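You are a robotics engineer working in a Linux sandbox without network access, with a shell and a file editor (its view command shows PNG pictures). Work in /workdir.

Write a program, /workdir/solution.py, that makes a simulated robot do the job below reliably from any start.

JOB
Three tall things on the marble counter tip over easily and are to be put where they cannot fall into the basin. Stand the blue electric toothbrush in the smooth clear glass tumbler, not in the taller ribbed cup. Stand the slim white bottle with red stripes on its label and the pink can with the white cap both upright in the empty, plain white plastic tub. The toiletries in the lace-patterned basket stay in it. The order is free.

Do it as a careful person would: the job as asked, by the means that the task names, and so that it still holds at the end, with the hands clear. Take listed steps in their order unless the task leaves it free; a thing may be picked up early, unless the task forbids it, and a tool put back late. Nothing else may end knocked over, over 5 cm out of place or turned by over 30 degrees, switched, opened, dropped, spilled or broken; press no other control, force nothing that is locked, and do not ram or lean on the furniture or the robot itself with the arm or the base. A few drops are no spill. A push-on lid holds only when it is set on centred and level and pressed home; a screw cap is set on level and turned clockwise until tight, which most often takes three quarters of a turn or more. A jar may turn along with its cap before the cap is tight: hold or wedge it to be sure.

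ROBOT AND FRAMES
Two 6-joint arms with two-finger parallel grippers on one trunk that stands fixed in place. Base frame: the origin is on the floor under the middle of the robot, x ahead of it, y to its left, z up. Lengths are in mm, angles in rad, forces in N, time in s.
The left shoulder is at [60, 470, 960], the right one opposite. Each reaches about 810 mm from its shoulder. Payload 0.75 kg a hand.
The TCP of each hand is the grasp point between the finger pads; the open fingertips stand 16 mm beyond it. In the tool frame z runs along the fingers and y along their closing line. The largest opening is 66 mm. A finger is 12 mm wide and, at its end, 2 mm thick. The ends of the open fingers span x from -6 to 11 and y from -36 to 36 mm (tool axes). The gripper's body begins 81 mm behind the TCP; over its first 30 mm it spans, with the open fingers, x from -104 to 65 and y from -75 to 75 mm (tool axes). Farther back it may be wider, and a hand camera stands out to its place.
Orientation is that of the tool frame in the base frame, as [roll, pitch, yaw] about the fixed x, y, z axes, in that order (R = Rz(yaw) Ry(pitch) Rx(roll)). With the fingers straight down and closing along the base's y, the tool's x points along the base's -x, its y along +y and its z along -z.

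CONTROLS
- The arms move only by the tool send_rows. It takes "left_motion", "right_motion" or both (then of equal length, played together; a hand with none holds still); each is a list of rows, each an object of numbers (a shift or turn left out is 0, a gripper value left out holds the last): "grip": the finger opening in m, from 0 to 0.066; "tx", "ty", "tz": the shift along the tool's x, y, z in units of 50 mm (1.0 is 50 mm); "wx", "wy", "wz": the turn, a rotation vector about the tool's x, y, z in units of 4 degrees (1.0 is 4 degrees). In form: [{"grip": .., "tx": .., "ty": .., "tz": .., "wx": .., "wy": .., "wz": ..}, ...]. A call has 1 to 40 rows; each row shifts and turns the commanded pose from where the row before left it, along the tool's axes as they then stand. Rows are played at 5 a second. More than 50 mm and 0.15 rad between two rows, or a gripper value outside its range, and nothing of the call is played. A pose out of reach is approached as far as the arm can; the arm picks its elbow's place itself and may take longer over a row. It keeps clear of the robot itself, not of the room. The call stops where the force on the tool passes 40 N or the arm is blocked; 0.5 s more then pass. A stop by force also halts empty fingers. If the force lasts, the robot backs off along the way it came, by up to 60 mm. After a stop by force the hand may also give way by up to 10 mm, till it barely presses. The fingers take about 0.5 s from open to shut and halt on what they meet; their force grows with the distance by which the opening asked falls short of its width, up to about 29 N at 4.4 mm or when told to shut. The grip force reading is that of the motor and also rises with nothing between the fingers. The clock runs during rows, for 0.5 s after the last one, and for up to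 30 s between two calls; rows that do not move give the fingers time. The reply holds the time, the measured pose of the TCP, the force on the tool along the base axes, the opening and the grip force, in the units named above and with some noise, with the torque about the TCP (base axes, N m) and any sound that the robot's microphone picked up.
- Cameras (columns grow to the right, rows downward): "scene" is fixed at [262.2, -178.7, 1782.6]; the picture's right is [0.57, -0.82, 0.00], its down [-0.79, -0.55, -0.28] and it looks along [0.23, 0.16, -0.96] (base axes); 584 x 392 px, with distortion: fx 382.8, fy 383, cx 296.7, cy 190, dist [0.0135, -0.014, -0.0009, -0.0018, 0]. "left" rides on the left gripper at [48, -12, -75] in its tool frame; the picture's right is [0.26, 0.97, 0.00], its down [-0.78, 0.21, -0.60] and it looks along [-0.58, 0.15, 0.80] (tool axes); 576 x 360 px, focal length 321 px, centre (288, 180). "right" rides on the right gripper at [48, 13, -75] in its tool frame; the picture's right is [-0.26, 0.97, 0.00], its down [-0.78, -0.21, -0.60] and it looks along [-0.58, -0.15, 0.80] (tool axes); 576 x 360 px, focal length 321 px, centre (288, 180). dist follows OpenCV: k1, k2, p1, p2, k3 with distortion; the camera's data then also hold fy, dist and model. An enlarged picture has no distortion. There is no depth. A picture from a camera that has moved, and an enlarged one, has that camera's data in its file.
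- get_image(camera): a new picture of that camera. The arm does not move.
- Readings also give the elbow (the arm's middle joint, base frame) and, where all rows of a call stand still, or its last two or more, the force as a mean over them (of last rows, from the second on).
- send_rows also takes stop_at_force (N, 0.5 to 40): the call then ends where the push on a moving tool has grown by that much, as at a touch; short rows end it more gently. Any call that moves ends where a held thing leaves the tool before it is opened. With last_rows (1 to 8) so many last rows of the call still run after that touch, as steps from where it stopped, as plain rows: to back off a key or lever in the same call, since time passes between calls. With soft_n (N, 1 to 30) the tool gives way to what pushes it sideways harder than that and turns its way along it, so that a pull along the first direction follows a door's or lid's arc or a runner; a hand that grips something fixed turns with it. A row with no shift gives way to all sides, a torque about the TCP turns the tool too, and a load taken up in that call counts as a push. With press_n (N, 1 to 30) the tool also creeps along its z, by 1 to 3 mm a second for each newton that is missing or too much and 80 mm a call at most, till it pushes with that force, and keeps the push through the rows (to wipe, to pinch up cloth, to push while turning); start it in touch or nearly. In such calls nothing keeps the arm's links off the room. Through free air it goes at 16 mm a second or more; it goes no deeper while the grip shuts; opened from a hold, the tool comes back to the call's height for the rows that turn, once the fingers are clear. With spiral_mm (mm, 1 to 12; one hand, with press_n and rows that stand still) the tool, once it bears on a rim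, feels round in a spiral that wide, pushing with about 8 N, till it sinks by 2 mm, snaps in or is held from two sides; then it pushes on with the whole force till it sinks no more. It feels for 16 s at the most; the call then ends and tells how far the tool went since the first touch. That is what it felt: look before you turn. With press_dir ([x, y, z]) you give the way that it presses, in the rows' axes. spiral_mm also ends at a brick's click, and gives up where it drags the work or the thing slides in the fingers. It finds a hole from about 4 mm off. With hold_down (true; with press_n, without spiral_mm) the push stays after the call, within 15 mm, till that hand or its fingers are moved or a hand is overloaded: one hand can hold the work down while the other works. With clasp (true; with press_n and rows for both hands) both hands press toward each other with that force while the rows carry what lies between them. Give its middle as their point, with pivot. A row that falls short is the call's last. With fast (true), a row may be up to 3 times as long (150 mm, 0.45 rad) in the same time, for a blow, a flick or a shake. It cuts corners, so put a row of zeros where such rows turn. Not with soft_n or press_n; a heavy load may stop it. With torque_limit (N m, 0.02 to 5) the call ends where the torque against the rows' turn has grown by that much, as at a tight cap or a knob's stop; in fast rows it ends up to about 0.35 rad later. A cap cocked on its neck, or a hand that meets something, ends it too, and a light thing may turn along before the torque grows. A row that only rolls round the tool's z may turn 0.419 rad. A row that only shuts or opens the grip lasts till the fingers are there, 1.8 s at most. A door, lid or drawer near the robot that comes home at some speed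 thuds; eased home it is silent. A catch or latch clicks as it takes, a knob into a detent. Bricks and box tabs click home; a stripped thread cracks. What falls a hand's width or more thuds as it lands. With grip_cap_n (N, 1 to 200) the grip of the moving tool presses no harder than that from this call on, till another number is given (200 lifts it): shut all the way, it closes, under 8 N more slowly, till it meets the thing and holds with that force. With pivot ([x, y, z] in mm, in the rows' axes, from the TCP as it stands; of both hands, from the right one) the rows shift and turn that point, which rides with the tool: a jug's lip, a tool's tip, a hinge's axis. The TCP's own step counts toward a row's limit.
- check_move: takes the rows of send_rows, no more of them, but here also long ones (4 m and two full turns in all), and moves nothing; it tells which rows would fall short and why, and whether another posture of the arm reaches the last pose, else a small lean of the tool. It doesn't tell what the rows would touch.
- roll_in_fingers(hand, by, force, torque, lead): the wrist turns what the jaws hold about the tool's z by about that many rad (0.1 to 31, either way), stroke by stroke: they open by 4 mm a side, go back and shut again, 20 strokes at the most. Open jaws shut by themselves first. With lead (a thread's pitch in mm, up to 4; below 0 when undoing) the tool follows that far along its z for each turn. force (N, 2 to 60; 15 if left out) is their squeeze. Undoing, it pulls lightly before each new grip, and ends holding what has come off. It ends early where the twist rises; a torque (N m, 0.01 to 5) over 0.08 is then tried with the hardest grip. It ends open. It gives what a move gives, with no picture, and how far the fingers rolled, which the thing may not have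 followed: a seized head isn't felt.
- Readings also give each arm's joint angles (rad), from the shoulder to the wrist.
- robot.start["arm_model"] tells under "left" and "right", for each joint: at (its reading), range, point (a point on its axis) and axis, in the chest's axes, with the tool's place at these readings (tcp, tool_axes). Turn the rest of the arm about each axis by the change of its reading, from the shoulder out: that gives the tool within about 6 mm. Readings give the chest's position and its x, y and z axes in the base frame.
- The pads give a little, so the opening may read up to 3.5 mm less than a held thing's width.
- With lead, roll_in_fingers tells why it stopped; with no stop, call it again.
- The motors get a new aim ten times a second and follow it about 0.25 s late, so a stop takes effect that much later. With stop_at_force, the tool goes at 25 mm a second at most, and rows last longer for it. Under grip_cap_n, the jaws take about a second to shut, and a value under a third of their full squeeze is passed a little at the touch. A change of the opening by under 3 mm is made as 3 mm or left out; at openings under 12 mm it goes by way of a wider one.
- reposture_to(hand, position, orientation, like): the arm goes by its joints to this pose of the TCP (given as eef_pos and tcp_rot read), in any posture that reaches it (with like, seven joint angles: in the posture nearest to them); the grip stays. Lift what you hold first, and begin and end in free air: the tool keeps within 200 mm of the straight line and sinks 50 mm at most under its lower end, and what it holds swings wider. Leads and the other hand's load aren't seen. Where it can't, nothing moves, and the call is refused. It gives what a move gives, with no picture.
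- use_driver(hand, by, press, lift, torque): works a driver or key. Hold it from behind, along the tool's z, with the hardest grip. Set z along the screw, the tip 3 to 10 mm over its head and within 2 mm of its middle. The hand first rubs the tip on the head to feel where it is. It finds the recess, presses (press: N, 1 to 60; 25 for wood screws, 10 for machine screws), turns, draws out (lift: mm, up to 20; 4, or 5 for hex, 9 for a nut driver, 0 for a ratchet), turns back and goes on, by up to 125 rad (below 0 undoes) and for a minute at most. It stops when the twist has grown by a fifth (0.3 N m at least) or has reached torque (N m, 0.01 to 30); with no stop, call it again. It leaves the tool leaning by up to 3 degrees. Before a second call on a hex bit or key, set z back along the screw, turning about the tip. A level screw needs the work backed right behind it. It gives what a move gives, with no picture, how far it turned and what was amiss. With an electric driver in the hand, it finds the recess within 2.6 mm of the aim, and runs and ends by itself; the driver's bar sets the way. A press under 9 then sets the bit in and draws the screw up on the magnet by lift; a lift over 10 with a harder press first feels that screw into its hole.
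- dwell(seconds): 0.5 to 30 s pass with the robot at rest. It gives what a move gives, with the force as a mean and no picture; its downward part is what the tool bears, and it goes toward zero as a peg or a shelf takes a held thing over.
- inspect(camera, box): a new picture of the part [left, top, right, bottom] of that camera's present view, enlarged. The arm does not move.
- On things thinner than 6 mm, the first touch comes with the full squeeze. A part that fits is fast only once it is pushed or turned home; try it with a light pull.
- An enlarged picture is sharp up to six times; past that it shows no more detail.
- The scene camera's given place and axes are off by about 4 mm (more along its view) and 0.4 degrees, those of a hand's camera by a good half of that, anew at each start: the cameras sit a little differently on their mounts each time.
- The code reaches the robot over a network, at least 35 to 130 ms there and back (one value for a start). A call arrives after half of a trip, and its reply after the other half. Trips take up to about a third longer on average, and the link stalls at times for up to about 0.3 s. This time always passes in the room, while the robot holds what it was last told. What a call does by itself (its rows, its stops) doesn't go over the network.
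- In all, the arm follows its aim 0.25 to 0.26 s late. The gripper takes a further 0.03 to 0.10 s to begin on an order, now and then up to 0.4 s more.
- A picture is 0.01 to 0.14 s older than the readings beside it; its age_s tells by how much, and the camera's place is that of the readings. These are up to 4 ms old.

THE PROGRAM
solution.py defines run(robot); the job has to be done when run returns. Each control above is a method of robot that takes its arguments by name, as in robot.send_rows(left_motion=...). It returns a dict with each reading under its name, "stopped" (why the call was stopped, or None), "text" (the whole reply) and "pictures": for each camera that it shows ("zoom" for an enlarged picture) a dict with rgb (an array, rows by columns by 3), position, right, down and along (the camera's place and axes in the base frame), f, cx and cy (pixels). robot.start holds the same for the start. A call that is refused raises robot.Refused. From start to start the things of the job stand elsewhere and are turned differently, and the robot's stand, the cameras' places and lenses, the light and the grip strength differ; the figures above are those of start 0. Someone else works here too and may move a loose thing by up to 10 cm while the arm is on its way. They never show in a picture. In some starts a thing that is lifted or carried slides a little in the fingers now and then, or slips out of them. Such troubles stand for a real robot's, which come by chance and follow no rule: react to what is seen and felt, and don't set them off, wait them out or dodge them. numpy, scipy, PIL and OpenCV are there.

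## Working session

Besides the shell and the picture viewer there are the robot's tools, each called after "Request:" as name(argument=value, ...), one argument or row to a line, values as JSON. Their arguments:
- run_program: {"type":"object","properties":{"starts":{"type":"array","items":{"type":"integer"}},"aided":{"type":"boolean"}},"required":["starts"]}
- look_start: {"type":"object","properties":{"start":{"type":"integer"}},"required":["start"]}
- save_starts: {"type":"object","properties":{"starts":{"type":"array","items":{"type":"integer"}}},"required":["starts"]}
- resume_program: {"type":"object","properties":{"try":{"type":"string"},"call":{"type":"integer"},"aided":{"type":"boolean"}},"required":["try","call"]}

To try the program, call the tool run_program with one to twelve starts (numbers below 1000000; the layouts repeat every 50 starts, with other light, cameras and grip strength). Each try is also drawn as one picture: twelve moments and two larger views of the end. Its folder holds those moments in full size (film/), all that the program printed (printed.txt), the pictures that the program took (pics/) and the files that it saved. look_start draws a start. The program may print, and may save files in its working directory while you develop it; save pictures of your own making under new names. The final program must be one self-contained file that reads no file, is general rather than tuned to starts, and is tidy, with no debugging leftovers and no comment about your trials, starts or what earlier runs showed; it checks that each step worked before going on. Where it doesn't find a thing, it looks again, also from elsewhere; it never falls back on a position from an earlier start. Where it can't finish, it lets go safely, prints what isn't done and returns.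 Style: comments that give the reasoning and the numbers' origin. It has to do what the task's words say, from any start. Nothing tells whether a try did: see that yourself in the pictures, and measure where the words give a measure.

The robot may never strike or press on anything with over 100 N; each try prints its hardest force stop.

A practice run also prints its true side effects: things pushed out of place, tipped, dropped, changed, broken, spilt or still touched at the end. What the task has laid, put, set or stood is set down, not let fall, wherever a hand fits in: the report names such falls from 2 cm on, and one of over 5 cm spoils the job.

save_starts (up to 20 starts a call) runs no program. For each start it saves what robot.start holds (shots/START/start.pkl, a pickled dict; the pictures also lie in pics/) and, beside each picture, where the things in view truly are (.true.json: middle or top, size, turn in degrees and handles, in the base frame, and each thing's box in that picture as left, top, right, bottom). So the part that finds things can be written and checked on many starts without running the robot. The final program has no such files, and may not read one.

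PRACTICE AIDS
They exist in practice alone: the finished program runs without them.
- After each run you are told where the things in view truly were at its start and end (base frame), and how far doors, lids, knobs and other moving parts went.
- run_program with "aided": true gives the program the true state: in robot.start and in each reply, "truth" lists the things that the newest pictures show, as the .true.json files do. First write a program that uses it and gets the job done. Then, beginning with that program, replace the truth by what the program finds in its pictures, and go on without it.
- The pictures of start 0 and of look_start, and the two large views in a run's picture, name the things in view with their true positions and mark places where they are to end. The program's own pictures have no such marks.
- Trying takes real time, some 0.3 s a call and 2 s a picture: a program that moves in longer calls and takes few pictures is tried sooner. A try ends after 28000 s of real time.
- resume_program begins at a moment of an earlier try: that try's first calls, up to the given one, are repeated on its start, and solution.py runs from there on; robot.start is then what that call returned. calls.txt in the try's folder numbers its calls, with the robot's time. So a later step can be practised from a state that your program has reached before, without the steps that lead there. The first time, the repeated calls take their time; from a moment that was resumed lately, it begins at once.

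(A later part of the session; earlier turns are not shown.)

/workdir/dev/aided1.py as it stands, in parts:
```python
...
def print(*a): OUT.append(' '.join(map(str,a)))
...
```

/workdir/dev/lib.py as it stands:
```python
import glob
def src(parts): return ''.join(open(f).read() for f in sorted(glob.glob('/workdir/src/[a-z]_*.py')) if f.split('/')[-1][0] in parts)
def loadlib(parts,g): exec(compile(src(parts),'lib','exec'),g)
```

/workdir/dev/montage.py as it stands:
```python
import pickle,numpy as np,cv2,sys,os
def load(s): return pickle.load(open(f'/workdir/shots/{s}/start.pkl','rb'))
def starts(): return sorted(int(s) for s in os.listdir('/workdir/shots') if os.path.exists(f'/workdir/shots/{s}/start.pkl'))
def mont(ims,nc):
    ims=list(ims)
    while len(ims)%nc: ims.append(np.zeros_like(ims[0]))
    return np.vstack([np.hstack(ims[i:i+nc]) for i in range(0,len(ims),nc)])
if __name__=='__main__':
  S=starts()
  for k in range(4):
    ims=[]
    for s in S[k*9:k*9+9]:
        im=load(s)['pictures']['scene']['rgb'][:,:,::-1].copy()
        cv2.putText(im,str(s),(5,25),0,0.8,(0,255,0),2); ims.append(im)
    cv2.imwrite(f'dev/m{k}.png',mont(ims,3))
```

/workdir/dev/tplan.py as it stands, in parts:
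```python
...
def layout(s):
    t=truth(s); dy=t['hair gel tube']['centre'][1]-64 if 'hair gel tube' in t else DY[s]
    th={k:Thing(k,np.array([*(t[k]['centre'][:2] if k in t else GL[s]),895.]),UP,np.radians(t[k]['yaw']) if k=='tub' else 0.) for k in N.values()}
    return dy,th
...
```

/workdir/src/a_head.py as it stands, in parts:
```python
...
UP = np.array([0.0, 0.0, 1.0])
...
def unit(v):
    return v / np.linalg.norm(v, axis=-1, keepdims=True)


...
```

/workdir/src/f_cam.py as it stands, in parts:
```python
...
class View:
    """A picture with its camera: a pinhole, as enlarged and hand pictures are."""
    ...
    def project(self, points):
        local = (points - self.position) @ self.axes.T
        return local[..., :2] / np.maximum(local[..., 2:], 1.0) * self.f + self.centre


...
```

```bash
cd /workdir/dev; cat > stats.py <<'E'
import re,glob,sys,numpy as np
for d in sorted(glob.glob('/workdir/runs/00[678]_*')):
    import os
    f=d+'/trace.txt' if os.path.exists(d+'/trace.txt') else d+'/printed.txt'
    cur=None;J=[]
    for l in open(f):
        m=re.match(r'(brush|can|bottle) (left|right)',l)
        if m: cur=dict(n=m[1],s=m[2][0]); J.append(cur)
        m=re.match(r'\s+(\w+)\s+(?:t \S+ )?pose \[(.*?)\] \[(.*?)\] aim-pose \[(.*?)\] w (\S+) F \[(.*?)\] \(\[(.*?)\], (\d+), \[(.*?)\]',l)
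        if m and cur is not None:
            cur[m[1]]=dict(p=np.array(m[2].split(),float),a=np.array(m[3].split(),float),ap=np.array(m[4].split(),float),w=float(m[5]),c=np.array(m[7].split(','),float),t=int(m[8]),z=np.array(m[9].split(','),float))
    for j in J:
        if 'arrive' not in j: continue
        g=lambda k:j[k]['p'][2]-j[k]['z'][0]
        y=np.radians(j['shut']['a'][0]); e=(j['shut']['c']-j['at']['c'])[:2]; 
        print(d[-11:].split('_')[-1].ljust(8),j['n'].ljust(6),j['s'],'w%5.1f'%j['shut']['w'],'lat%4.0f'%(e@[-np.sin(y),np.cos(y)]),'slide',' '.join('%3.0f'%(g(k)-g('shut')) for k in ('lift','arrive','d22') if k in j),'tilt',*[j[k]['t'] for k in ('at','shut','lift','arrive','d22') if k in j],'apz',' '.join('%3.0f'%j[k]['ap'][2] for k in ('pre','at','lift','arrive','d22','d9','down','back') if k in j))
E
python stats.py
```

```text
start0   bottle l w 29.8 lat   4 slide   0   2 tilt 0 3 2 2 apz  -2  -6  12   1   6  16
start0   can    r w 44.8 lat  -2 slide   1   2 tilt 0 1 1 1 apz  -4   7   5  -2   1  11
start0   brush  r w  9.7 lat  -3 slide  -0   0 tilt 0 2 2 2 apz  -3   6  17   5  14  15
start1   bottle l w 20.7 lat   4 slide  -0   1   0 tilt 0 2 1 2 2 apz  -3  -3  16   1   5   2  -5  14
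start1   can    r w 44.5 lat  -5 slide   0   4   4 tilt 0 3 3 2 2 apz -13  -6  -1  -4  10   8  -1   5
start1   brush  r w 10.1 lat  -5 slide   0   1  -0 tilt 0 2 3 3 2 apz -13  -6   5  -4  12  10   2   3
start18  bottle l w 21.2 lat  -2 slide   1   3   3 tilt 0 0 1 2 2 apz  -1  -3  17   2  25  30  19  19
start18  can    r w 43.7 lat  -2 slide   0   2 tilt 0 1 1 4 apz  -5   1   5   0
start18  can    r w 43.0 lat  -3 slide   1   1   2 tilt 0 2 2 2 2 apz -10  -5   4  -6  -6  -6 -14   5
start18  brush  r w 10.6 lat  -2 slide   0  -0  -0 tilt 0 1 3 2 3 apz  -2  -4  11  -1  16  16  10   8
start3   bottle l w 19.3 lat   8 slide   0   1   1 tilt 0 3 2 3 3 apz  -2  -2  10   1  11  14   5  14
start3   can    r w 44.1 lat   0 slide  -0  -1   2 tilt 0 0 0 0 1 apz -13  -7  -3  -4 -12 -13 -21   2
start3   brush  r w 10.3 lat  -4 slide  -0  -2  -2 tilt 0 2 3 3 3 apz  -7  -7   8  -4  16  12   5   4
start4   brush  r w  9.8 lat   2 slide   0   2   1 tilt 0 3 5 4 4 apz  -0  -0  13   2  17  14   8  10
start4   bottle l w 21.2 lat   0 slide   0   0  -1 tilt 0 1 1 2 2 apz  -3  -1  12  -3  -5  -5  -9  14
start4   can    r w 43.0 lat   1 slide   1  -2  -2 tilt 0 1 1 1 1 apz  -5   1   5  -0  -4  -5  -8   7
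start5   bottle l w 18.9 lat   3 slide   1   4   2 tilt 0 2 1 3 2 apz  -1  -3  14   1  -1  -5 -11  14
start5   can    r w 42.4 lat  -7 slide  -1   0   0 tilt 0 4 4 4 5 apz  -8  -9  -4   9   6  -8 -14   2
start5   brush  r w  8.6 lat  -3 slide   2   2   1 tilt 0 1 3 3 2 apz -12  -9   6  -6  13   9   1   4
start6   bottle l w 21.8 lat   4 slide  -0  -1  -1 tilt 0 0 0 1 1 apz  -2  15  18   1  24  24  18  16
start6   can    r w 43.7 lat  -4 slide   0   1 tilt 0 1 1 3 apz   5  -1   4   0
start6   can    r w 44.1 lat  -2 slide  33  39  39 tilt 0 1 1 4 3 apz -12  -5  -4   0 -14 -43 -82  16
start6   brush  r w 10.7 lat   0 slide  -0  -1  -0 tilt 0 0 1 1 0 apz  -2  -4  14  -1  -3  -3  -8  11
start10  can    r w 44.2 lat   5 slide   1  -0   1 tilt 0 3 5 3 3 apz -10 -10  22  -3 -14 -14 -20  -2
start10  brush  r w 13.9 lat   2 slide  -0  -1   0 tilt 0 1 1 1 1 apz -14 -11   6  -7   9  10   4   4
start10  bottle l w 20.7 lat  -4 slide   2   7   5 tilt 0 1 3 3 2 apz  -4  -4  16   1   1  -6 -16  16
start11  bottle l w 21.8 lat  -1 slide   1   2   1 tilt 0 0 2 1 0 apz  -4  -5  12  -1  -8  -6 -14  16
start11  can    r w 44.5 lat   0 slide  -0  -1   4 tilt 0 0 1 1 1 apz  -5  -0  15  16  -4  -4 -16   6
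start11  brush  r w 10.7 lat  -1 slide  -0  -4  -2 tilt 0 0 2 1 1 apz  -2  -2  16   3  17  21  15  12
start12  brush  r w  7.2 lat  -4 slide   1   4   2 tilt 0 2 2 3 2 apz  -6   0  17   2  12  11   4  13
start12  can    r w 42.0 lat  -5 slide   1   0  -0 tilt 0 3 2 2 5 apz   1   3  10  17  -2  -2  -6  10
start12  bottle l w 20.1 lat  -4 slide   1   6   4 tilt 0 2 4 3 2 apz  -3  -5  18   1  -6  -6 -15  14
start13  brush  r w 10.1 lat  -2 slide   0   0   0 tilt 0 1 2 2 2 apz  -1  -2  13   3   8   4  -5   9
start13  can    l w 44.5 lat  -1 slide   0  -0  -0 tilt 0 0 1 1 0 apz  -4  -3   6   0  -4  -3  -9  15
start13  bottle l w 26.4 lat  -1 slide  -0   1   1 tilt 0 1 1 1 2 apz  -3  -3   7   1  20  20  13  11
start14  bottle l w 20.2 lat  13 slide  -1   1   0 tilt 0 6 1 1 2 apz  -1  -0  16   3   2  -3 -10  14
start14  can    r w 44.9 lat  -5 slide  24  18  23 tilt 2 5 3 2 3 apz  -1   1   4   4  14  -0 -29  17
start14  brush  r w  9.4 lat  -6 slide  -0   2   1 tilt 0 3 5 3 2 apz  -2  -1  15   5  -4  -5 -12  10
start15  brush  r w  7.6 lat  -2 slide  14  45  43 tilt 0 1 1 9 5 apz  -8  -8   9 -19 -17 -50 -66   6
start15  bottle l w 25.5 lat   8 slide   4  -1  -0 tilt 0 0 2 1 2 apz  -2  -1  11   1   2  -3  -8  13
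start15  can    r w 42.0 lat   0 slide   0   1  -0 tilt 0 0 1 1 2 apz  -7  -7  13  -4 -11 -11 -17   7
start17  brush  r w  9.8 lat   9 slide  18  16  17 tilt 0 5 5 4 3 apz -14  -8   8  -5  -5 -13 -35   3
start17  can    r w 44.8 lat   7 slide  12  12  13 tilt 2 6 5 5 6 apz  -8  -8   4   5   5 -12 -30   6
start17  bottle l w 23.4 lat -11 slide  -0  -0   0 tilt 0 6 7 6 6 apz  -4  -5  15  -2  -6  -6 -13  15
start2   brush  r w  7.9 lat   4 slide  -1   0   2 tilt 0 2 1 1 1 apz  -8 -10  11  -5  15  14   5   6
start2   bottle l w 20.1 lat  15 slide   1  -1  -1 tilt 0 2 4 3 2 apz  -2  -3  18   3   2  -5  -9  16
start2   can    l w 43.2 lat  12 slide   0  -1  -2 tilt 3 0 1 1 1 apz  -3  -1   6   4  -4  -6  -9   8
start7   brush  r w 15.3 lat  13 slide  -0  -2   1 tilt 0 6 5 6 7 apz  -8  -8  12  -4   3  -2 -12   6
start7   can    l w 43.2 lat   8 slide   0   2   2 tilt 1 6 5 5 4 apz   2  -0   8  -1  -3  -4 -11  13
start7   bottle l w 21.4 lat   8 slide   0   6   5 tilt 0 4 3 2 2 apz  -0  -0  10   4  -4  -5 -15  10
start8   can    r w 42.8 lat   0 slide   1   2  -0 tilt 0 0 2 1 2 apz  -5   3  37   8  25  21  12  21
start8   brush  r w  6.5 lat  -8 slide  11  14  13 tilt 0 4 1 2 2 apz  -5  -0  16   2  14  10  -9  11
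start8   bottle l w 23.8 lat  -5 slide  -0  69 tilt 0 0 1 0 apz  -2  -1  16   0
start8   bottle l w 23.4 lat  -6 slide  -0  -3  -2 tilt 0 0 1 0 0 apz  -4  -4  11  -0  -6  -7 -12  12
start9   bottle l w 23.1 lat   1 slide   1  -1  -1 tilt 0 2 3 3 3 apz   0  -1   4   4  20  26  21  14
start9   can    r w 44.9 lat  -4 slide  -0  -7  -6 tilt 4 6 6 5 6 apz  -5   0  36   6  -3  -3  -5  11
start9   brush  r w  9.5 lat  -7 slide  -1  -0   1 tilt 0 3 5 4 3 apz   0  -1  18   4  -2  -4 -11  12
```

```bash
cd /workdir/dev; cat > logs.py <<'E'
from lib import *; loadlib('abcdefghij',globals())
import pickle,glob,os
from montage import mont
def mk(d):
    v=View.__new__(View); v.__dict__.update(d); return v
def loadlog(path): 
    L=pickle.load(open(path+'/log.pkl','rb'))
    for e in L: e['view']=mk(e['view']); e['run']=path.split('/')[-1].replace('start','')
    return L
def paths(pat='00[678]'): return [p for p in sorted(glob.glob(f'/workdir/runs/{pat}_*')) if os.path.exists(p+'/log.pkl') and os.path.getsize(p+'/log.pkl')>5e6]
def entries(tags,names=None,pat='00[678]'):
    for p in paths(pat):
        for e in loadlog(p):
            if e['tag'] in tags and (names is None or e['name'] in names): yield e
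def fitto(rgb,w,h,txt=''):
    k=min(w/rgb.shape[1],h/rgb.shape[0]); x=cv2.resize(rgb[:,:,::-1],None,fx=k,fy=k,interpolation=cv2.INTER_AREA if k<1 else cv2.INTER_CUBIC)
    im=np.zeros((h,w,3),np.uint8); im[:x.shape[0],:x.shape[1]]=x[:h,:w]; cv2.putText(im,txt,(3,15),0,0.5,(0,255,0),1); return im
E
python - <<'E'
from logs import *
for n in ('can','bottle','brush'):
    ims=[fitto(np.ascontiguousarray(e['view'].rgb[::-1,::-1]),384,240,e['run']) for e in entries(['pre'],[n])][:20]
    cv2.imwrite(f'h_{n}.png',mont(ims,4))
E
```

```text
(no output)
```

View /workdir/dev/h_can.png

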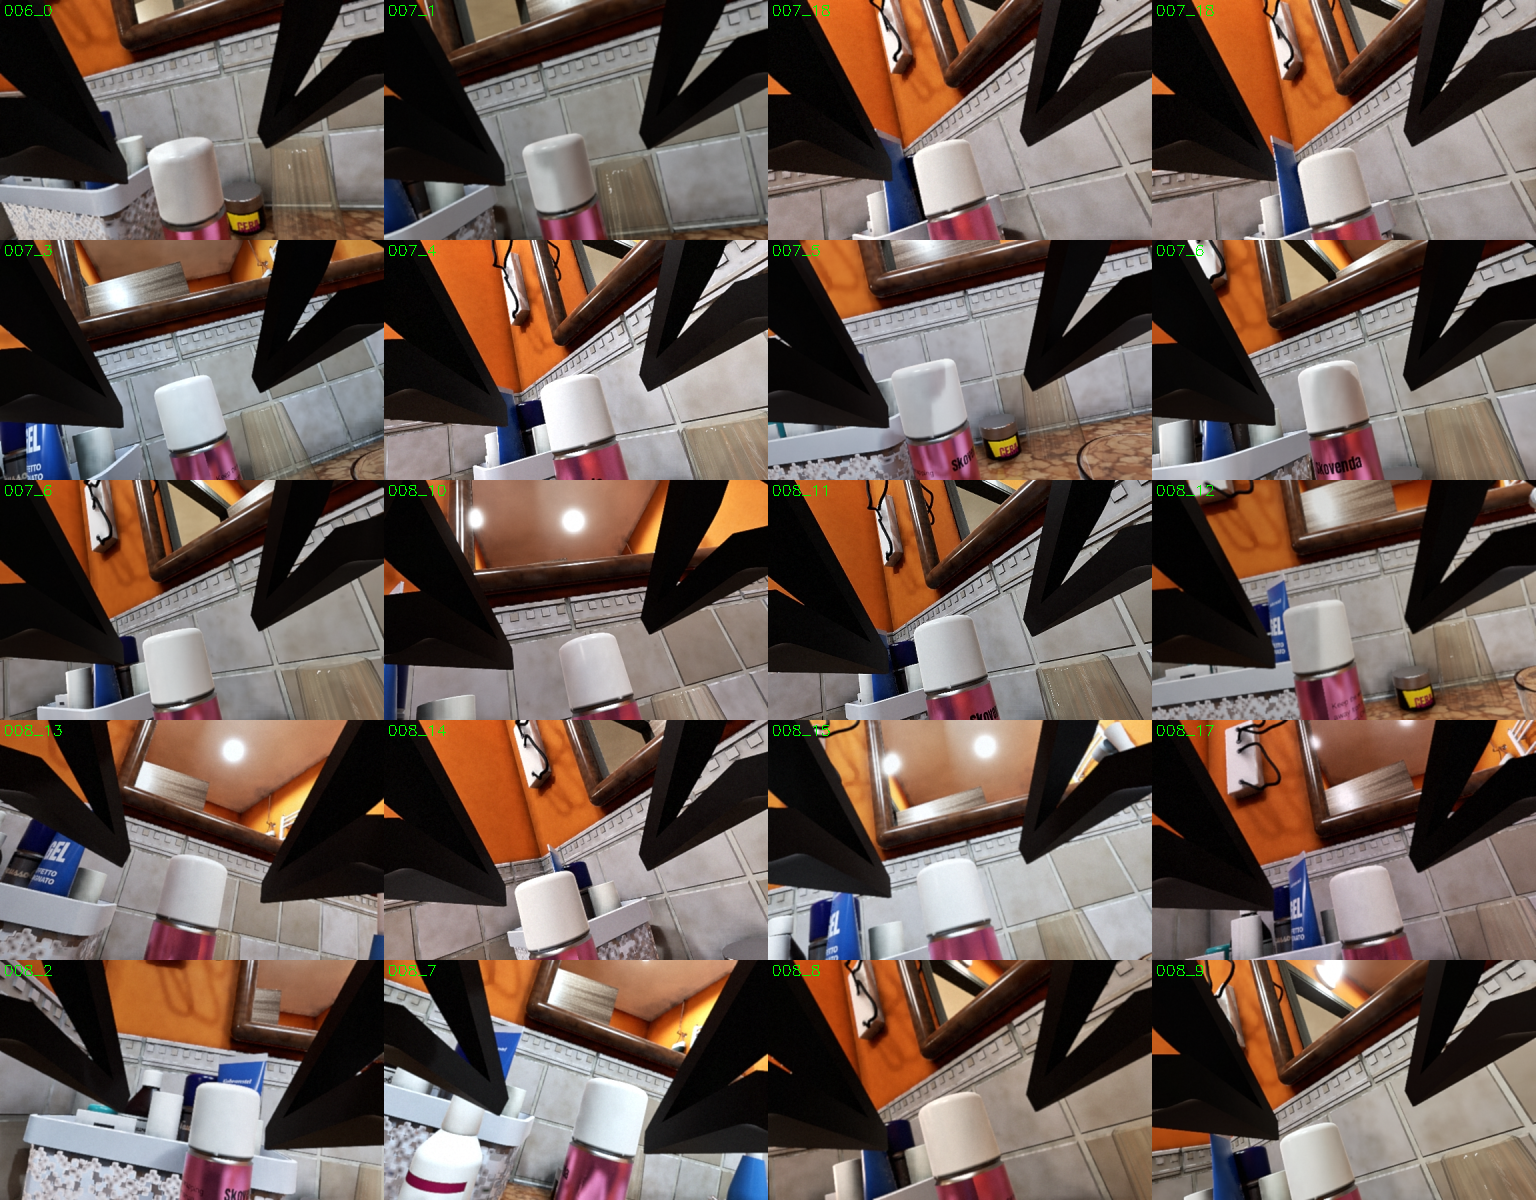

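View /workdir/dev/h_bottle.png

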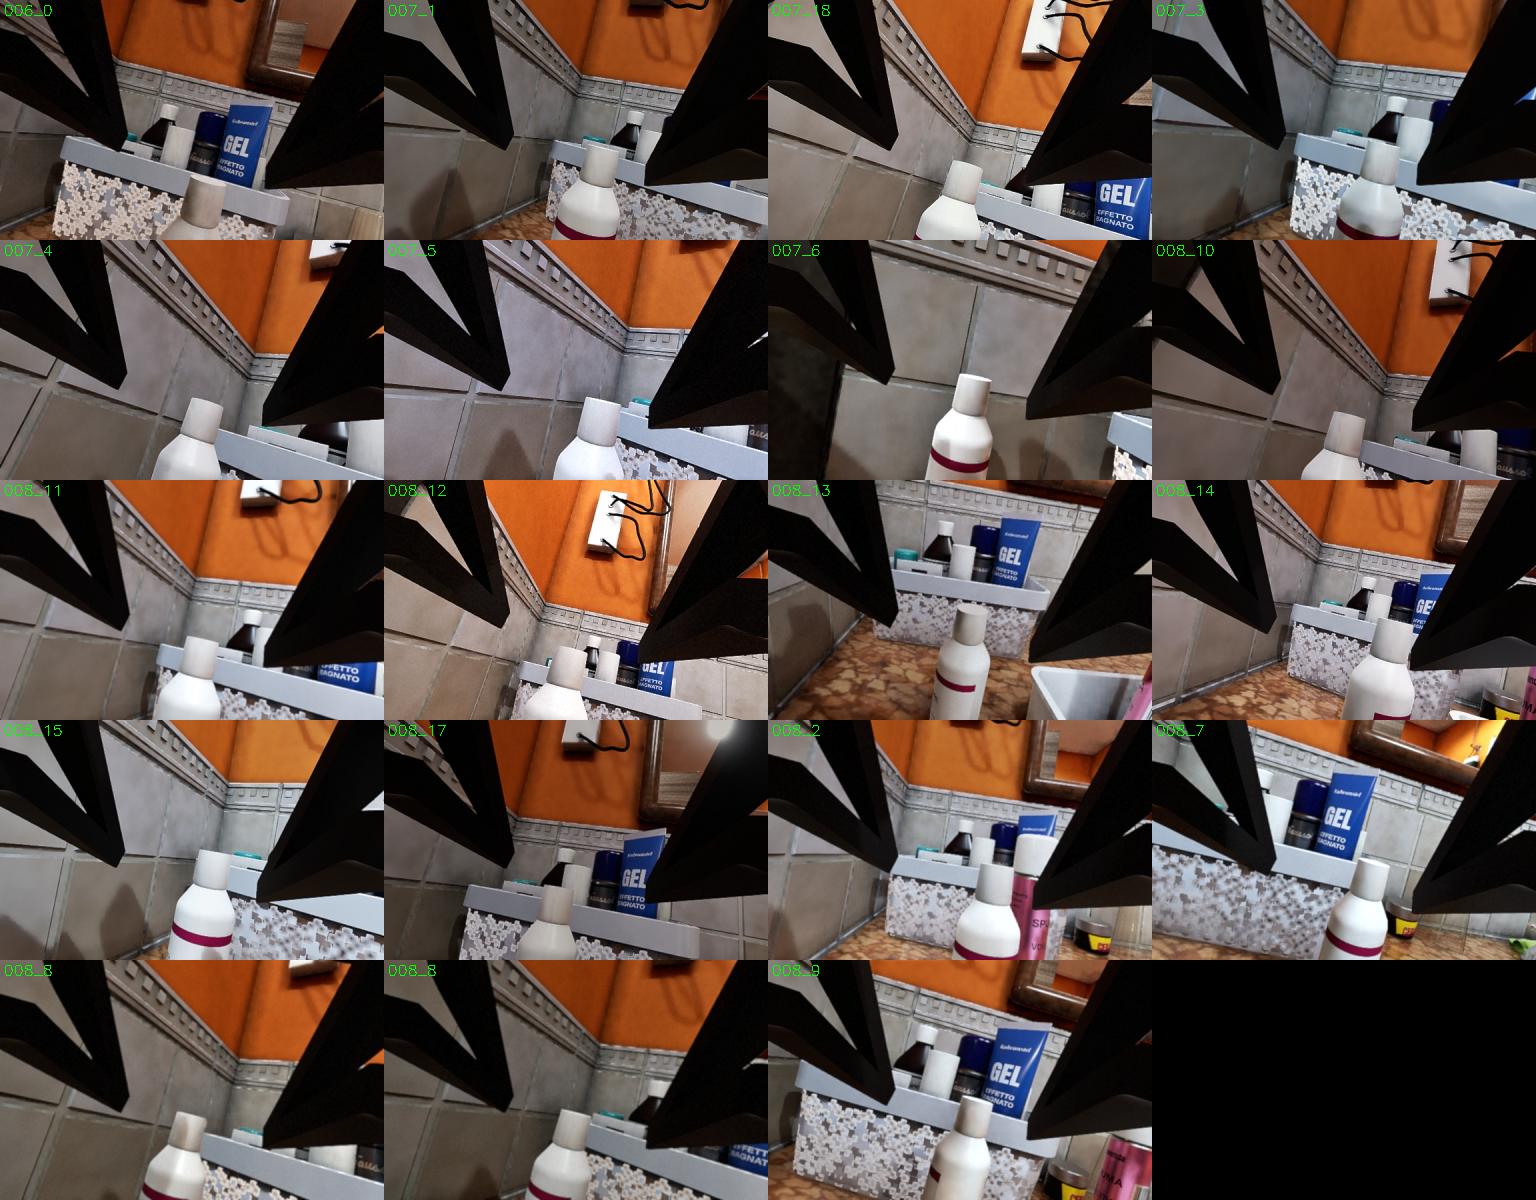

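View /workdir/dev/h_brush.png

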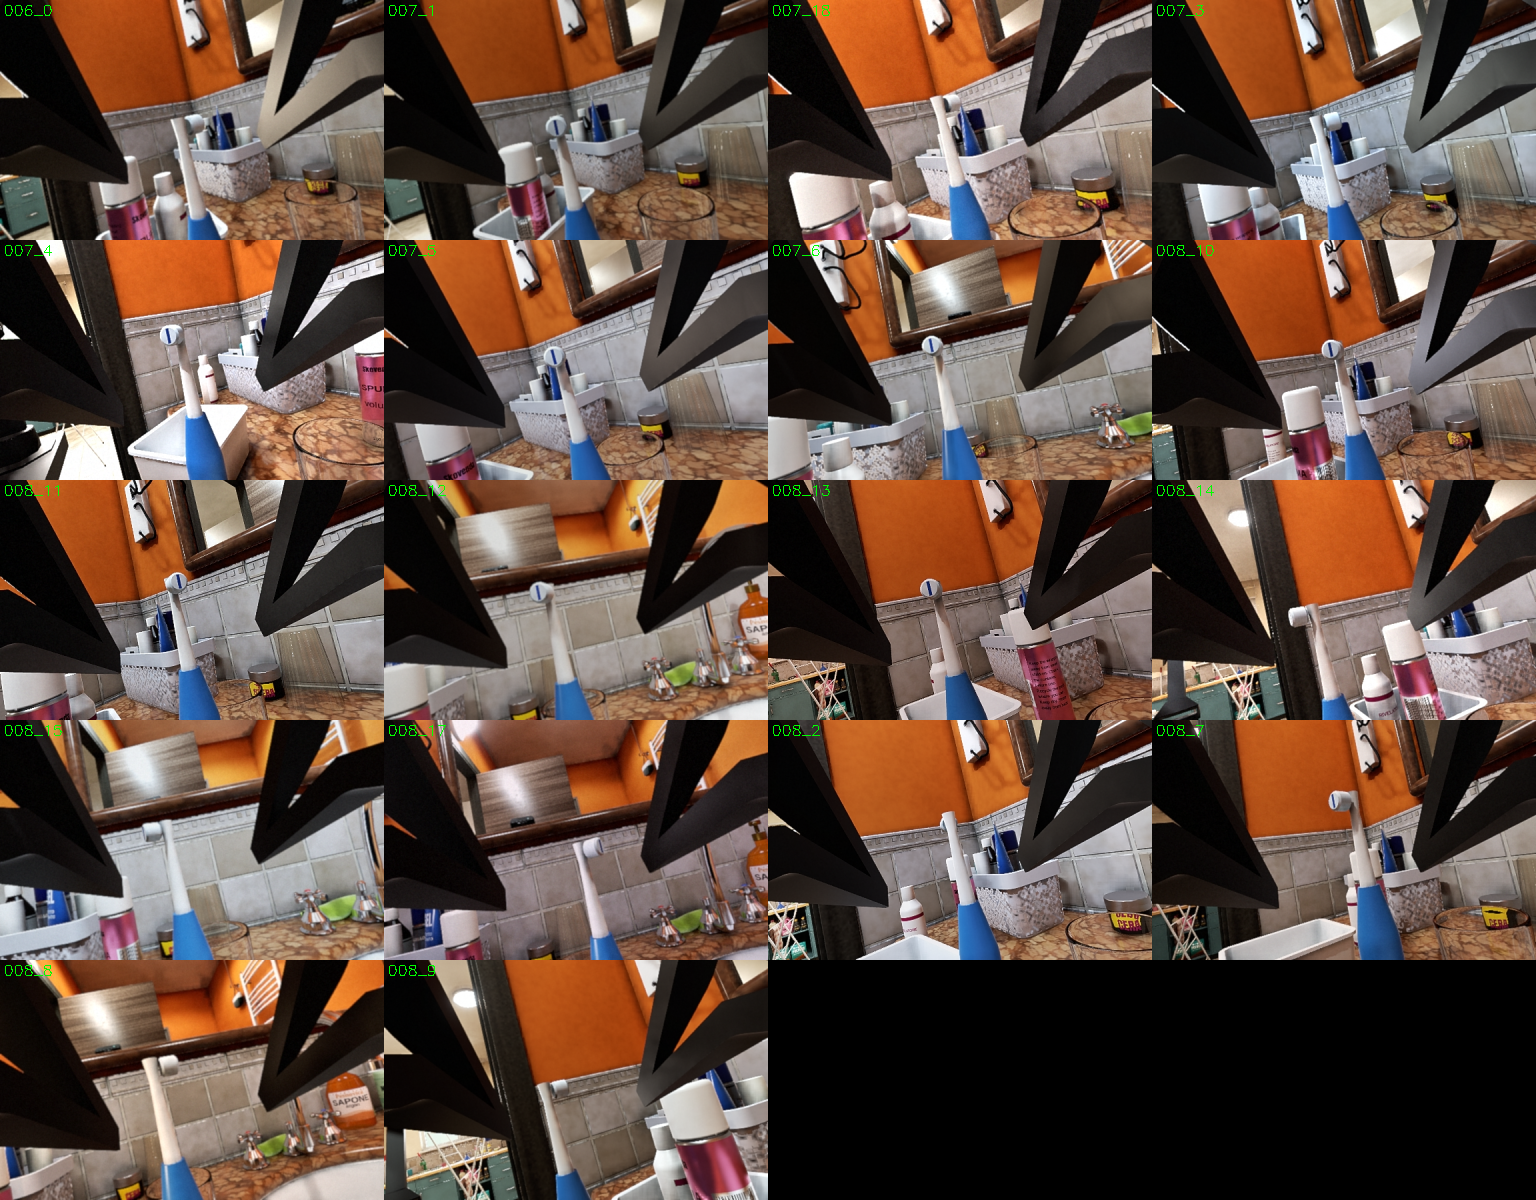

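```bash
cd /workdir/dev; python - <<'E'
from logs import *
ims=[]
for run,n,k in (('007_start6','can',1),('008_start17','can',0),('008_start17','bottle',0),('008_start15','brush',0),('008_start8','brush',0)):
    L=[e for e in loadlog('/workdir/runs/'+run) if e['name']==n]
    for t in ('mid','at','lift','hover'):
        e=[e for e in L if e['tag']==t][k]
        ims.append(fitto(np.ascontiguousarray(e['view'].rgb[::-1,::-1]),384,240,e['run']+t))
cv2.imwrite('o.png',mont(ims,4))
ims=[fitto(e['view'].rgb,300,230,e['run']+e['name']) for e in entries(['hover_scene'],pat='008')][:30]
cv2.imwrite('o2.png',mont(ims,6))
E
```

```text
(no output)
```

View /workdir/dev/o.png

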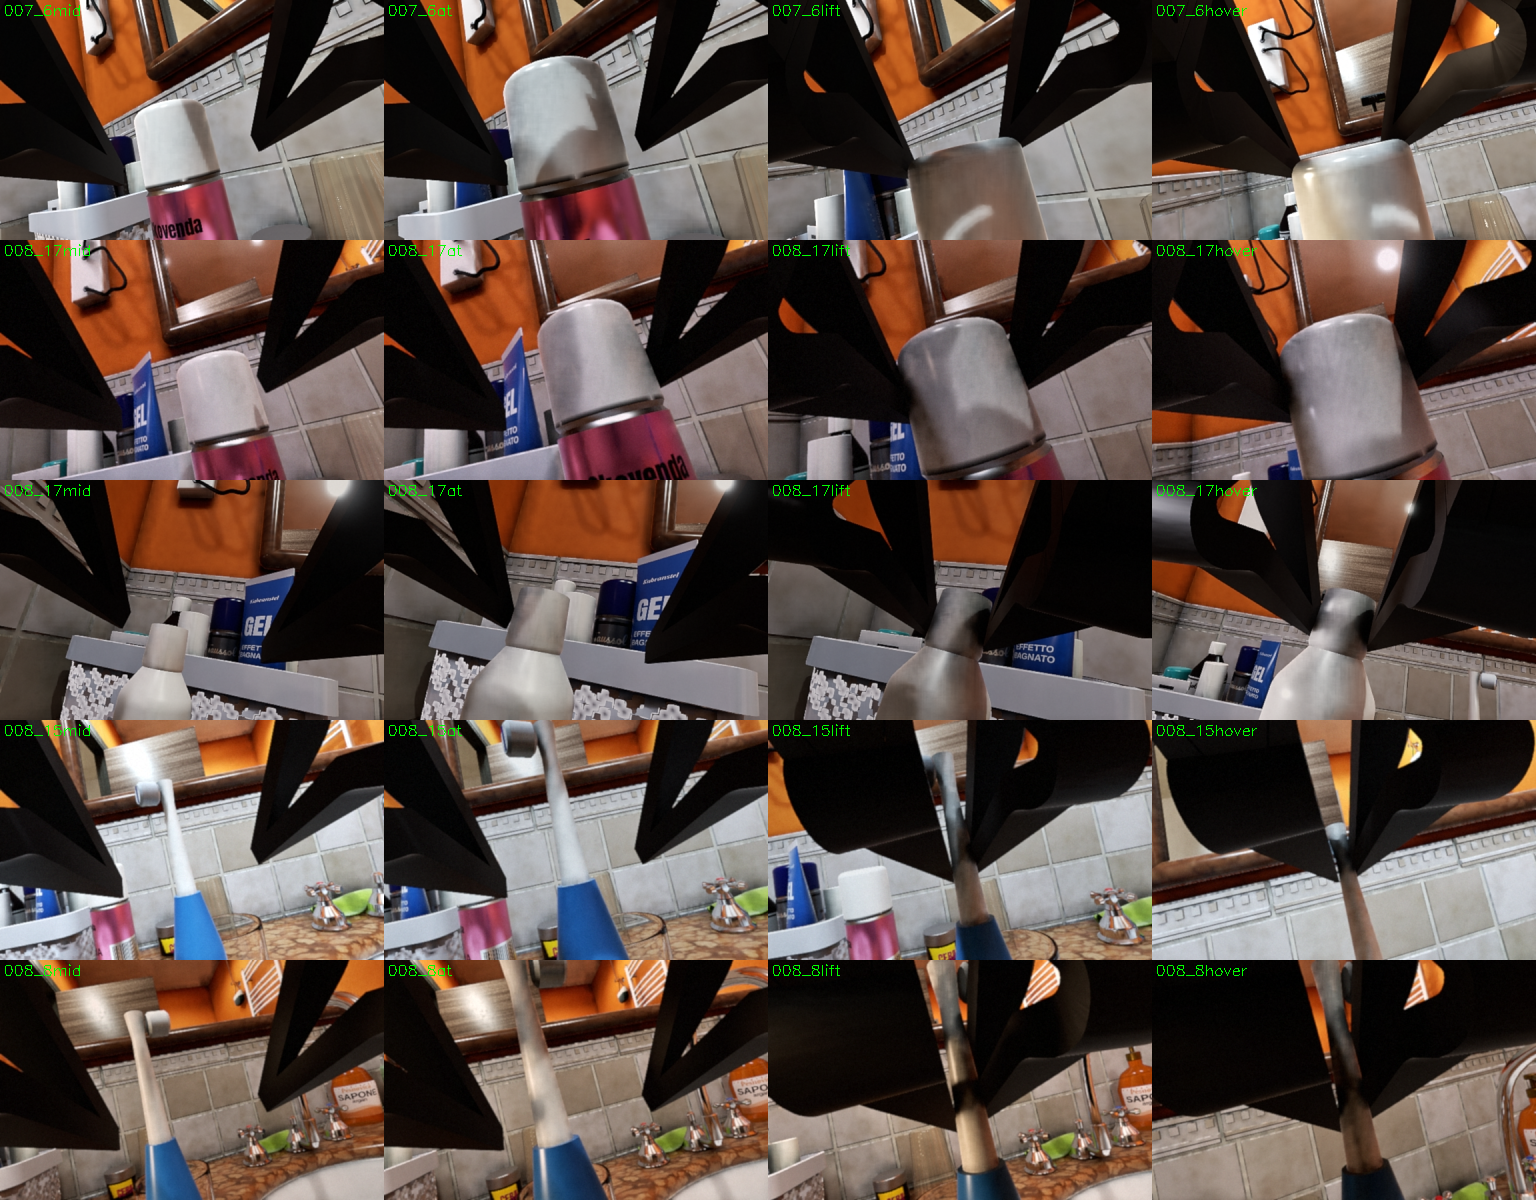

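View /workdir/dev/o2.png

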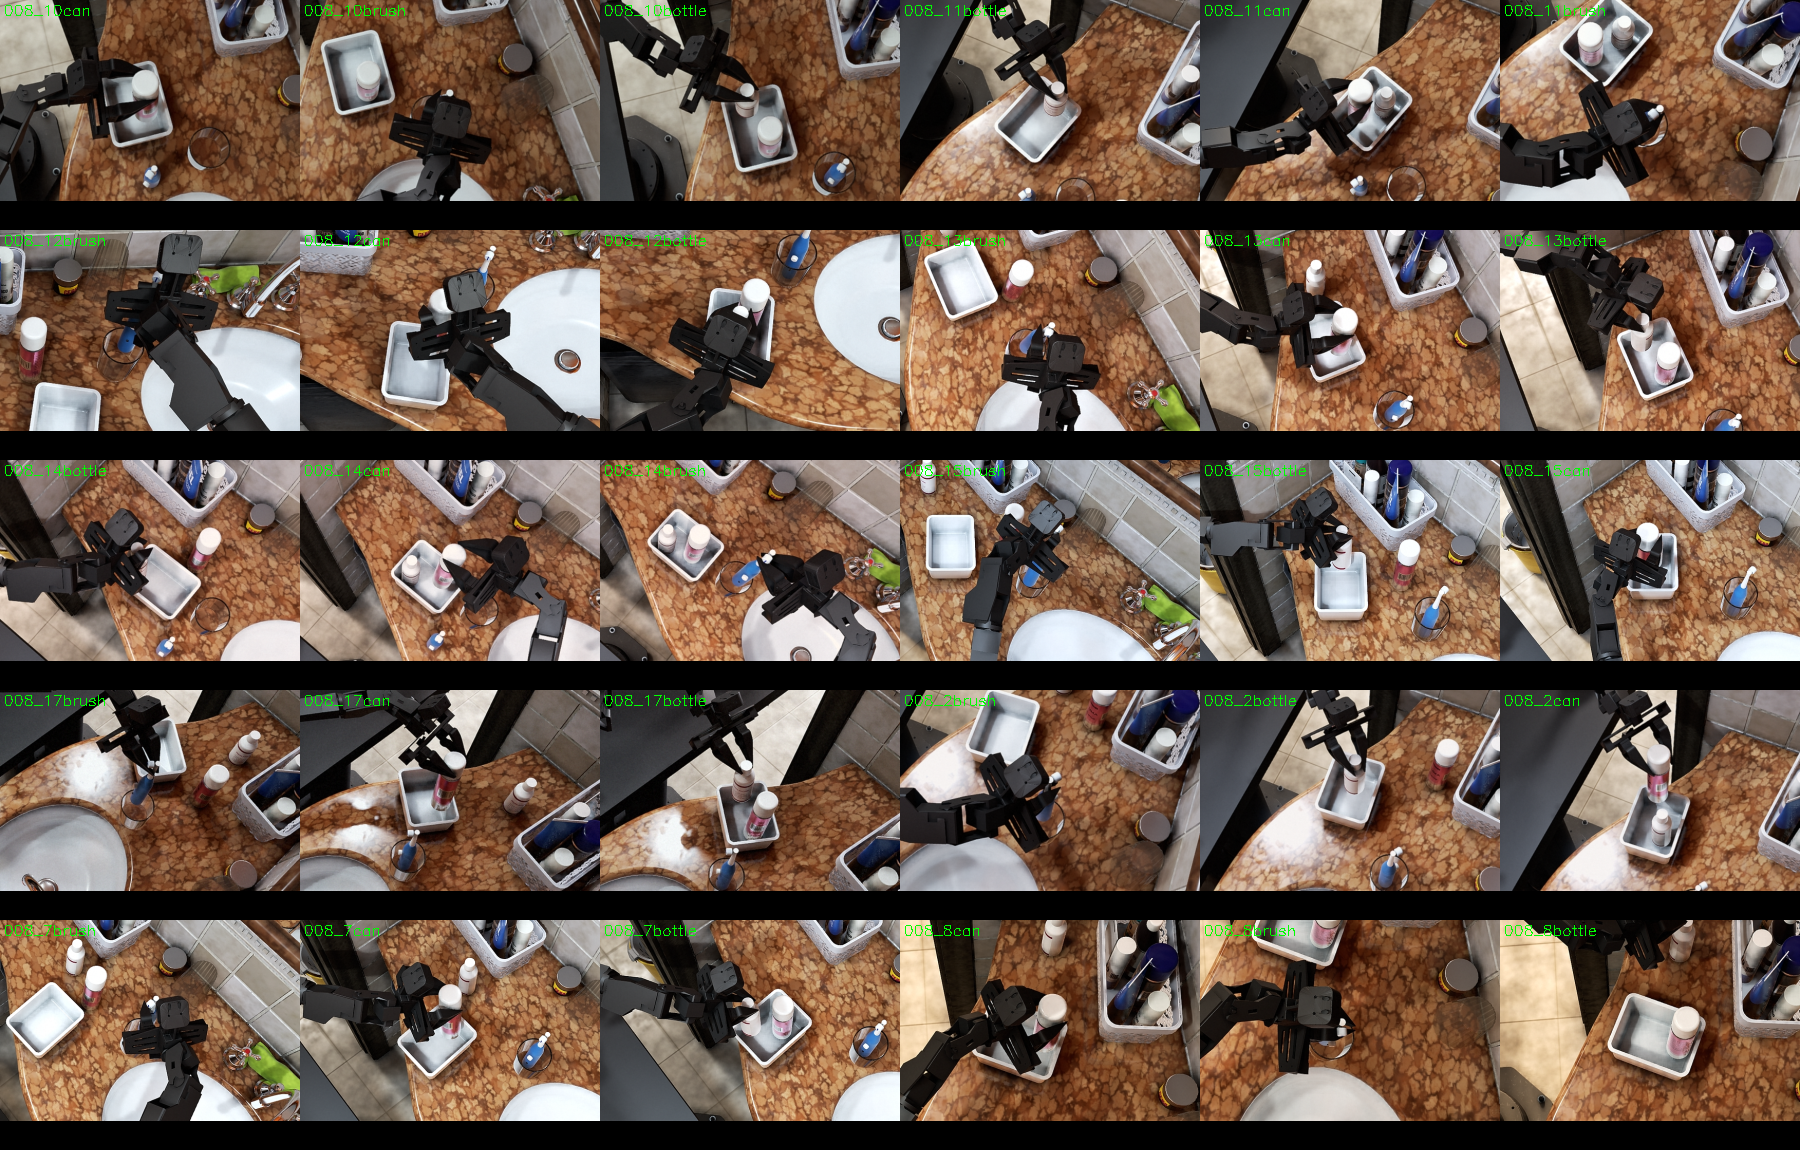

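```bash
cd /workdir/dev; cat > col.py <<'E'
from logs import *
from tplan import layout,truth,starts
def samp(v,P):
    uv=v.project(P).astype(np.float32).reshape(1,-1,2); return cv2.remap(v.rgb,uv[...,0],uv[...,1],1)[0].astype(float)
def f(c):
    l=np.log(c+8); return np.stack([l[:,0]-l[:,1],l[:,2]-l[:,1],l.mean(1)],-1)
acc=[]
for p in paths():
    L=loadlog(p); s=int(p.split('start')[1]); dy,t0=layout(s)
    e=L[0]; v=e['view']; T=e['truth']
    mv=[(k,np.round(np.array(T[k]['centre'][:2])-t0[k].foot[:2])) for k in t0 if np.abs(np.array(T[k]['centre'][:2])-t0[k].foot[:2]).max()>3]
    X,Y=np.meshgrid(np.arange(420,700,4.),np.arange(-220,80,4.)); c=f(samp(v,np.stack([X,Y,X*0+895],-1)))
    m=np.median(c,0); o=f'{s:2d} marble {m.round(2)} iqr {(np.percentile(c,75,0)-np.percentile(c,25,0)).round(2)}'
    for k,h,r in (('can',180,0),('can',95,23),('brush',125,12),('tub',4,0)):
        ft=np.array([*T[k]['centre'][:2],895.]); d=unit((v.position-ft)*[1,1,0]); 
        P=ft+h*UP+r*d+np.random.randn(200,3)*[3,3,8 if r else 0]
        o+=f' {k}{h} {(np.median(f(samp(v,P)),0)-m).round(2)}'
    print(o,mv)
    X,Y=np.meshgrid(np.arange(900,200,-1.),np.arange(420,-520,-1.),indexing='ij'); uv=v.project(np.stack([X,Y+dy,X*0+895],-1)).astype(np.float32)
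    im=cv2.remap(v.rgb,uv[...,0],uv[...,1],1).astype(np.float32); im[im.sum(-1)==0]=np.nan; acc.append(im)
im=np.nan_to_num(np.nanmedian(acc,0)).astype(np.uint8)[:,:,::-1].copy()
for x in range(200,900,100): cv2.line(im,(0,900-x),(940,900-x),(0,255,0),1); cv2.putText(im,str(x),(0,898-x),0,.4,(0,255,0))
for y in range(-500,420,100): cv2.line(im,(420-y,0),(420-y,700),(0,255,0),1); cv2.putText(im,str(y),(422-y,12),0,.4,(0,255,0))
cv2.imwrite('o.png',cv2.resize(im,None,fx=1.5,fy=1.5))
E
python col.py 2>&1 | grep -v Warn
```

```text
  im=np.nan_to_num(np.nanmedian(acc,0)).astype(np.uint8)[:,:,::-1].copy()
 0 marble [ 0.37 -0.36  4.62] iqr [0.33 0.42 0.6 ] can180 [-0.37  0.37  0.91] can95 [ 0.51  0.42 -0.34] brush125 [-0.93  0.76  0.23] tub4 [-0.4   0.39  0.92] []
 1 marble [ 0.36 -0.39  4.56] iqr [0.35 0.42 0.66] can180 [-0.36  0.36  0.92] can95 [ 0.53  0.31 -0.39] brush125 [-0.79  0.74 -0.3 ] tub4 [-0.39  0.38  0.92] []
18 marble [ 0.32 -0.3   4.81] iqr [0.41 0.39 0.59] can180 [-0.29  0.3   0.73] can95 [ 0.75  0.46 -0.55] brush125 [-0.95  0.79 -0.2 ] tub4 [-0.32  0.3   0.73] []
 3 marble [ 0.28 -0.27  4.61] iqr [0.39 0.37 0.73] can180 [-0.3   0.28  0.89] can95 [-0.07  0.19 -0.04] brush125 [-0.49  0.57 -0.87] tub4 [-0.32  0.27  0.95] []
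 4 marble [ 0.3  -0.28  4.74] iqr [0.21 0.25 0.53] can180 [-0.32  0.31  0.77] can95 [ 0.57  0.19 -0.67] brush125 [-0.93  0.79 -0.98] tub4 [-0.35  0.31  0.79] []
 5 marble [ 0.37 -0.28  4.77] iqr [0.29 0.36 0.61] can180 [-0.37  0.28  0.8 ] can95 [ 0.66  0.19 -0.62] brush125 [-0.59  0.64 -0.52] tub4 [-0.37  0.28  0.8 ] []
 6 marble [ 0.33 -0.35  4.66] iqr [0.27 0.39 0.54] can180 [-0.36  0.37  0.89] can95 [ 0.58  0.51 -0.37] brush125 [-0.97  0.84  0.05] tub4 [-0.38  0.38  0.88] []
10 marble [ 0.39 -0.42  4.47] iqr [0.43 0.49 0.53] can180 [-0.41  0.41  0.9 ] can95 [ 0.5   0.42 -0.3 ] brush125 [-0.46  0.54  0.36] tub4 [-0.44  0.43  0.9 ] []
11 marble [ 0.34 -0.35  4.73] iqr [0.39 0.41 0.56] can180 [-0.35  0.35  0.79] can95 [ 0.28  0.22 -0.32] brush125 [-0.56  0.6   0.18] tub4 [-0.37  0.36  0.79] []
12 marble [ 0.36 -0.37  4.67] iqr [0.46 0.45 0.83] can180 [-0.38  0.39  0.84] can95 [ 0.57  0.53 -0.64] brush125 [-1.16  0.92 -0.21] tub4 [-0.41  0.41  0.82] []
13 marble [ 0.37 -0.36  4.74] iqr [0.33 0.4  0.54] can180 [-0.37  0.36  0.83] can95 [ 0.23  0.35 -0.17] brush125 [-0.42  0.46  0.64] tub4 [-0.39  0.38  0.81] []
14 marble [ 0.36 -0.31  4.76] iqr [0.44 0.39 0.85] can180 [-0.32  0.29  0.78] can95 [-0.05  0.48  0.53] brush125 [-0.84  0.79 -0.08] tub4 [-0.34  0.31  0.77] []
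15 marble [ 0.32 -0.31  4.55] iqr [0.36 0.38 0.77] can180 [-0.33  0.31  1.01] can95 [ 0.13  0.22 -0.4 ] brush125 [-1.    0.84 -0.07] tub4 [-0.34  0.31  1.01] []
17 marble [ 0.38 -0.32  4.5 ] iqr [0.41 0.42 0.79] can180 [-0.38  0.32  0.95] can95 [ 0.61  0.24 -0.46] brush125 [-0.8   0.72 -0.3 ] tub4 [-0.42  0.34  0.95] []
 2 marble [ 0.31 -0.32  4.81] iqr [0.26 0.32 0.53] can180 [-0.3   0.32  0.71] can95 [ 0.6   0.31 -0.37] brush125 [-0.76  0.78 -0.62] tub4 [-0.32  0.32  0.71] []
 7 marble [ 0.33 -0.35  4.79] iqr [0.41 0.42 0.72] can180 [-0.33  0.35  0.78] can95 [-0.25  0.37  0.23] brush125 [-0.81  0.76  0.05] tub4 [-0.35  0.35  0.78] []
 8 marble [ 0.44 -0.46  4.51] iqr [0.35 0.43 0.6 ] can180 [-0.4   0.42  0.97] can95 [ 0.47  0.37 -0.25] brush125 [-0.64  0.7   0.02] tub4 [-0.43  0.44  0.96] []
 9 marble [ 0.37 -0.37  4.63] iqr [0.23 0.28 0.52] can180 [-0.36  0.36  0.85] can95 [ 0.78  0.34 -0.57] brush125 [-0.89  0.76 -0.46] tub4 [-0.39  0.37  0.86] []
```

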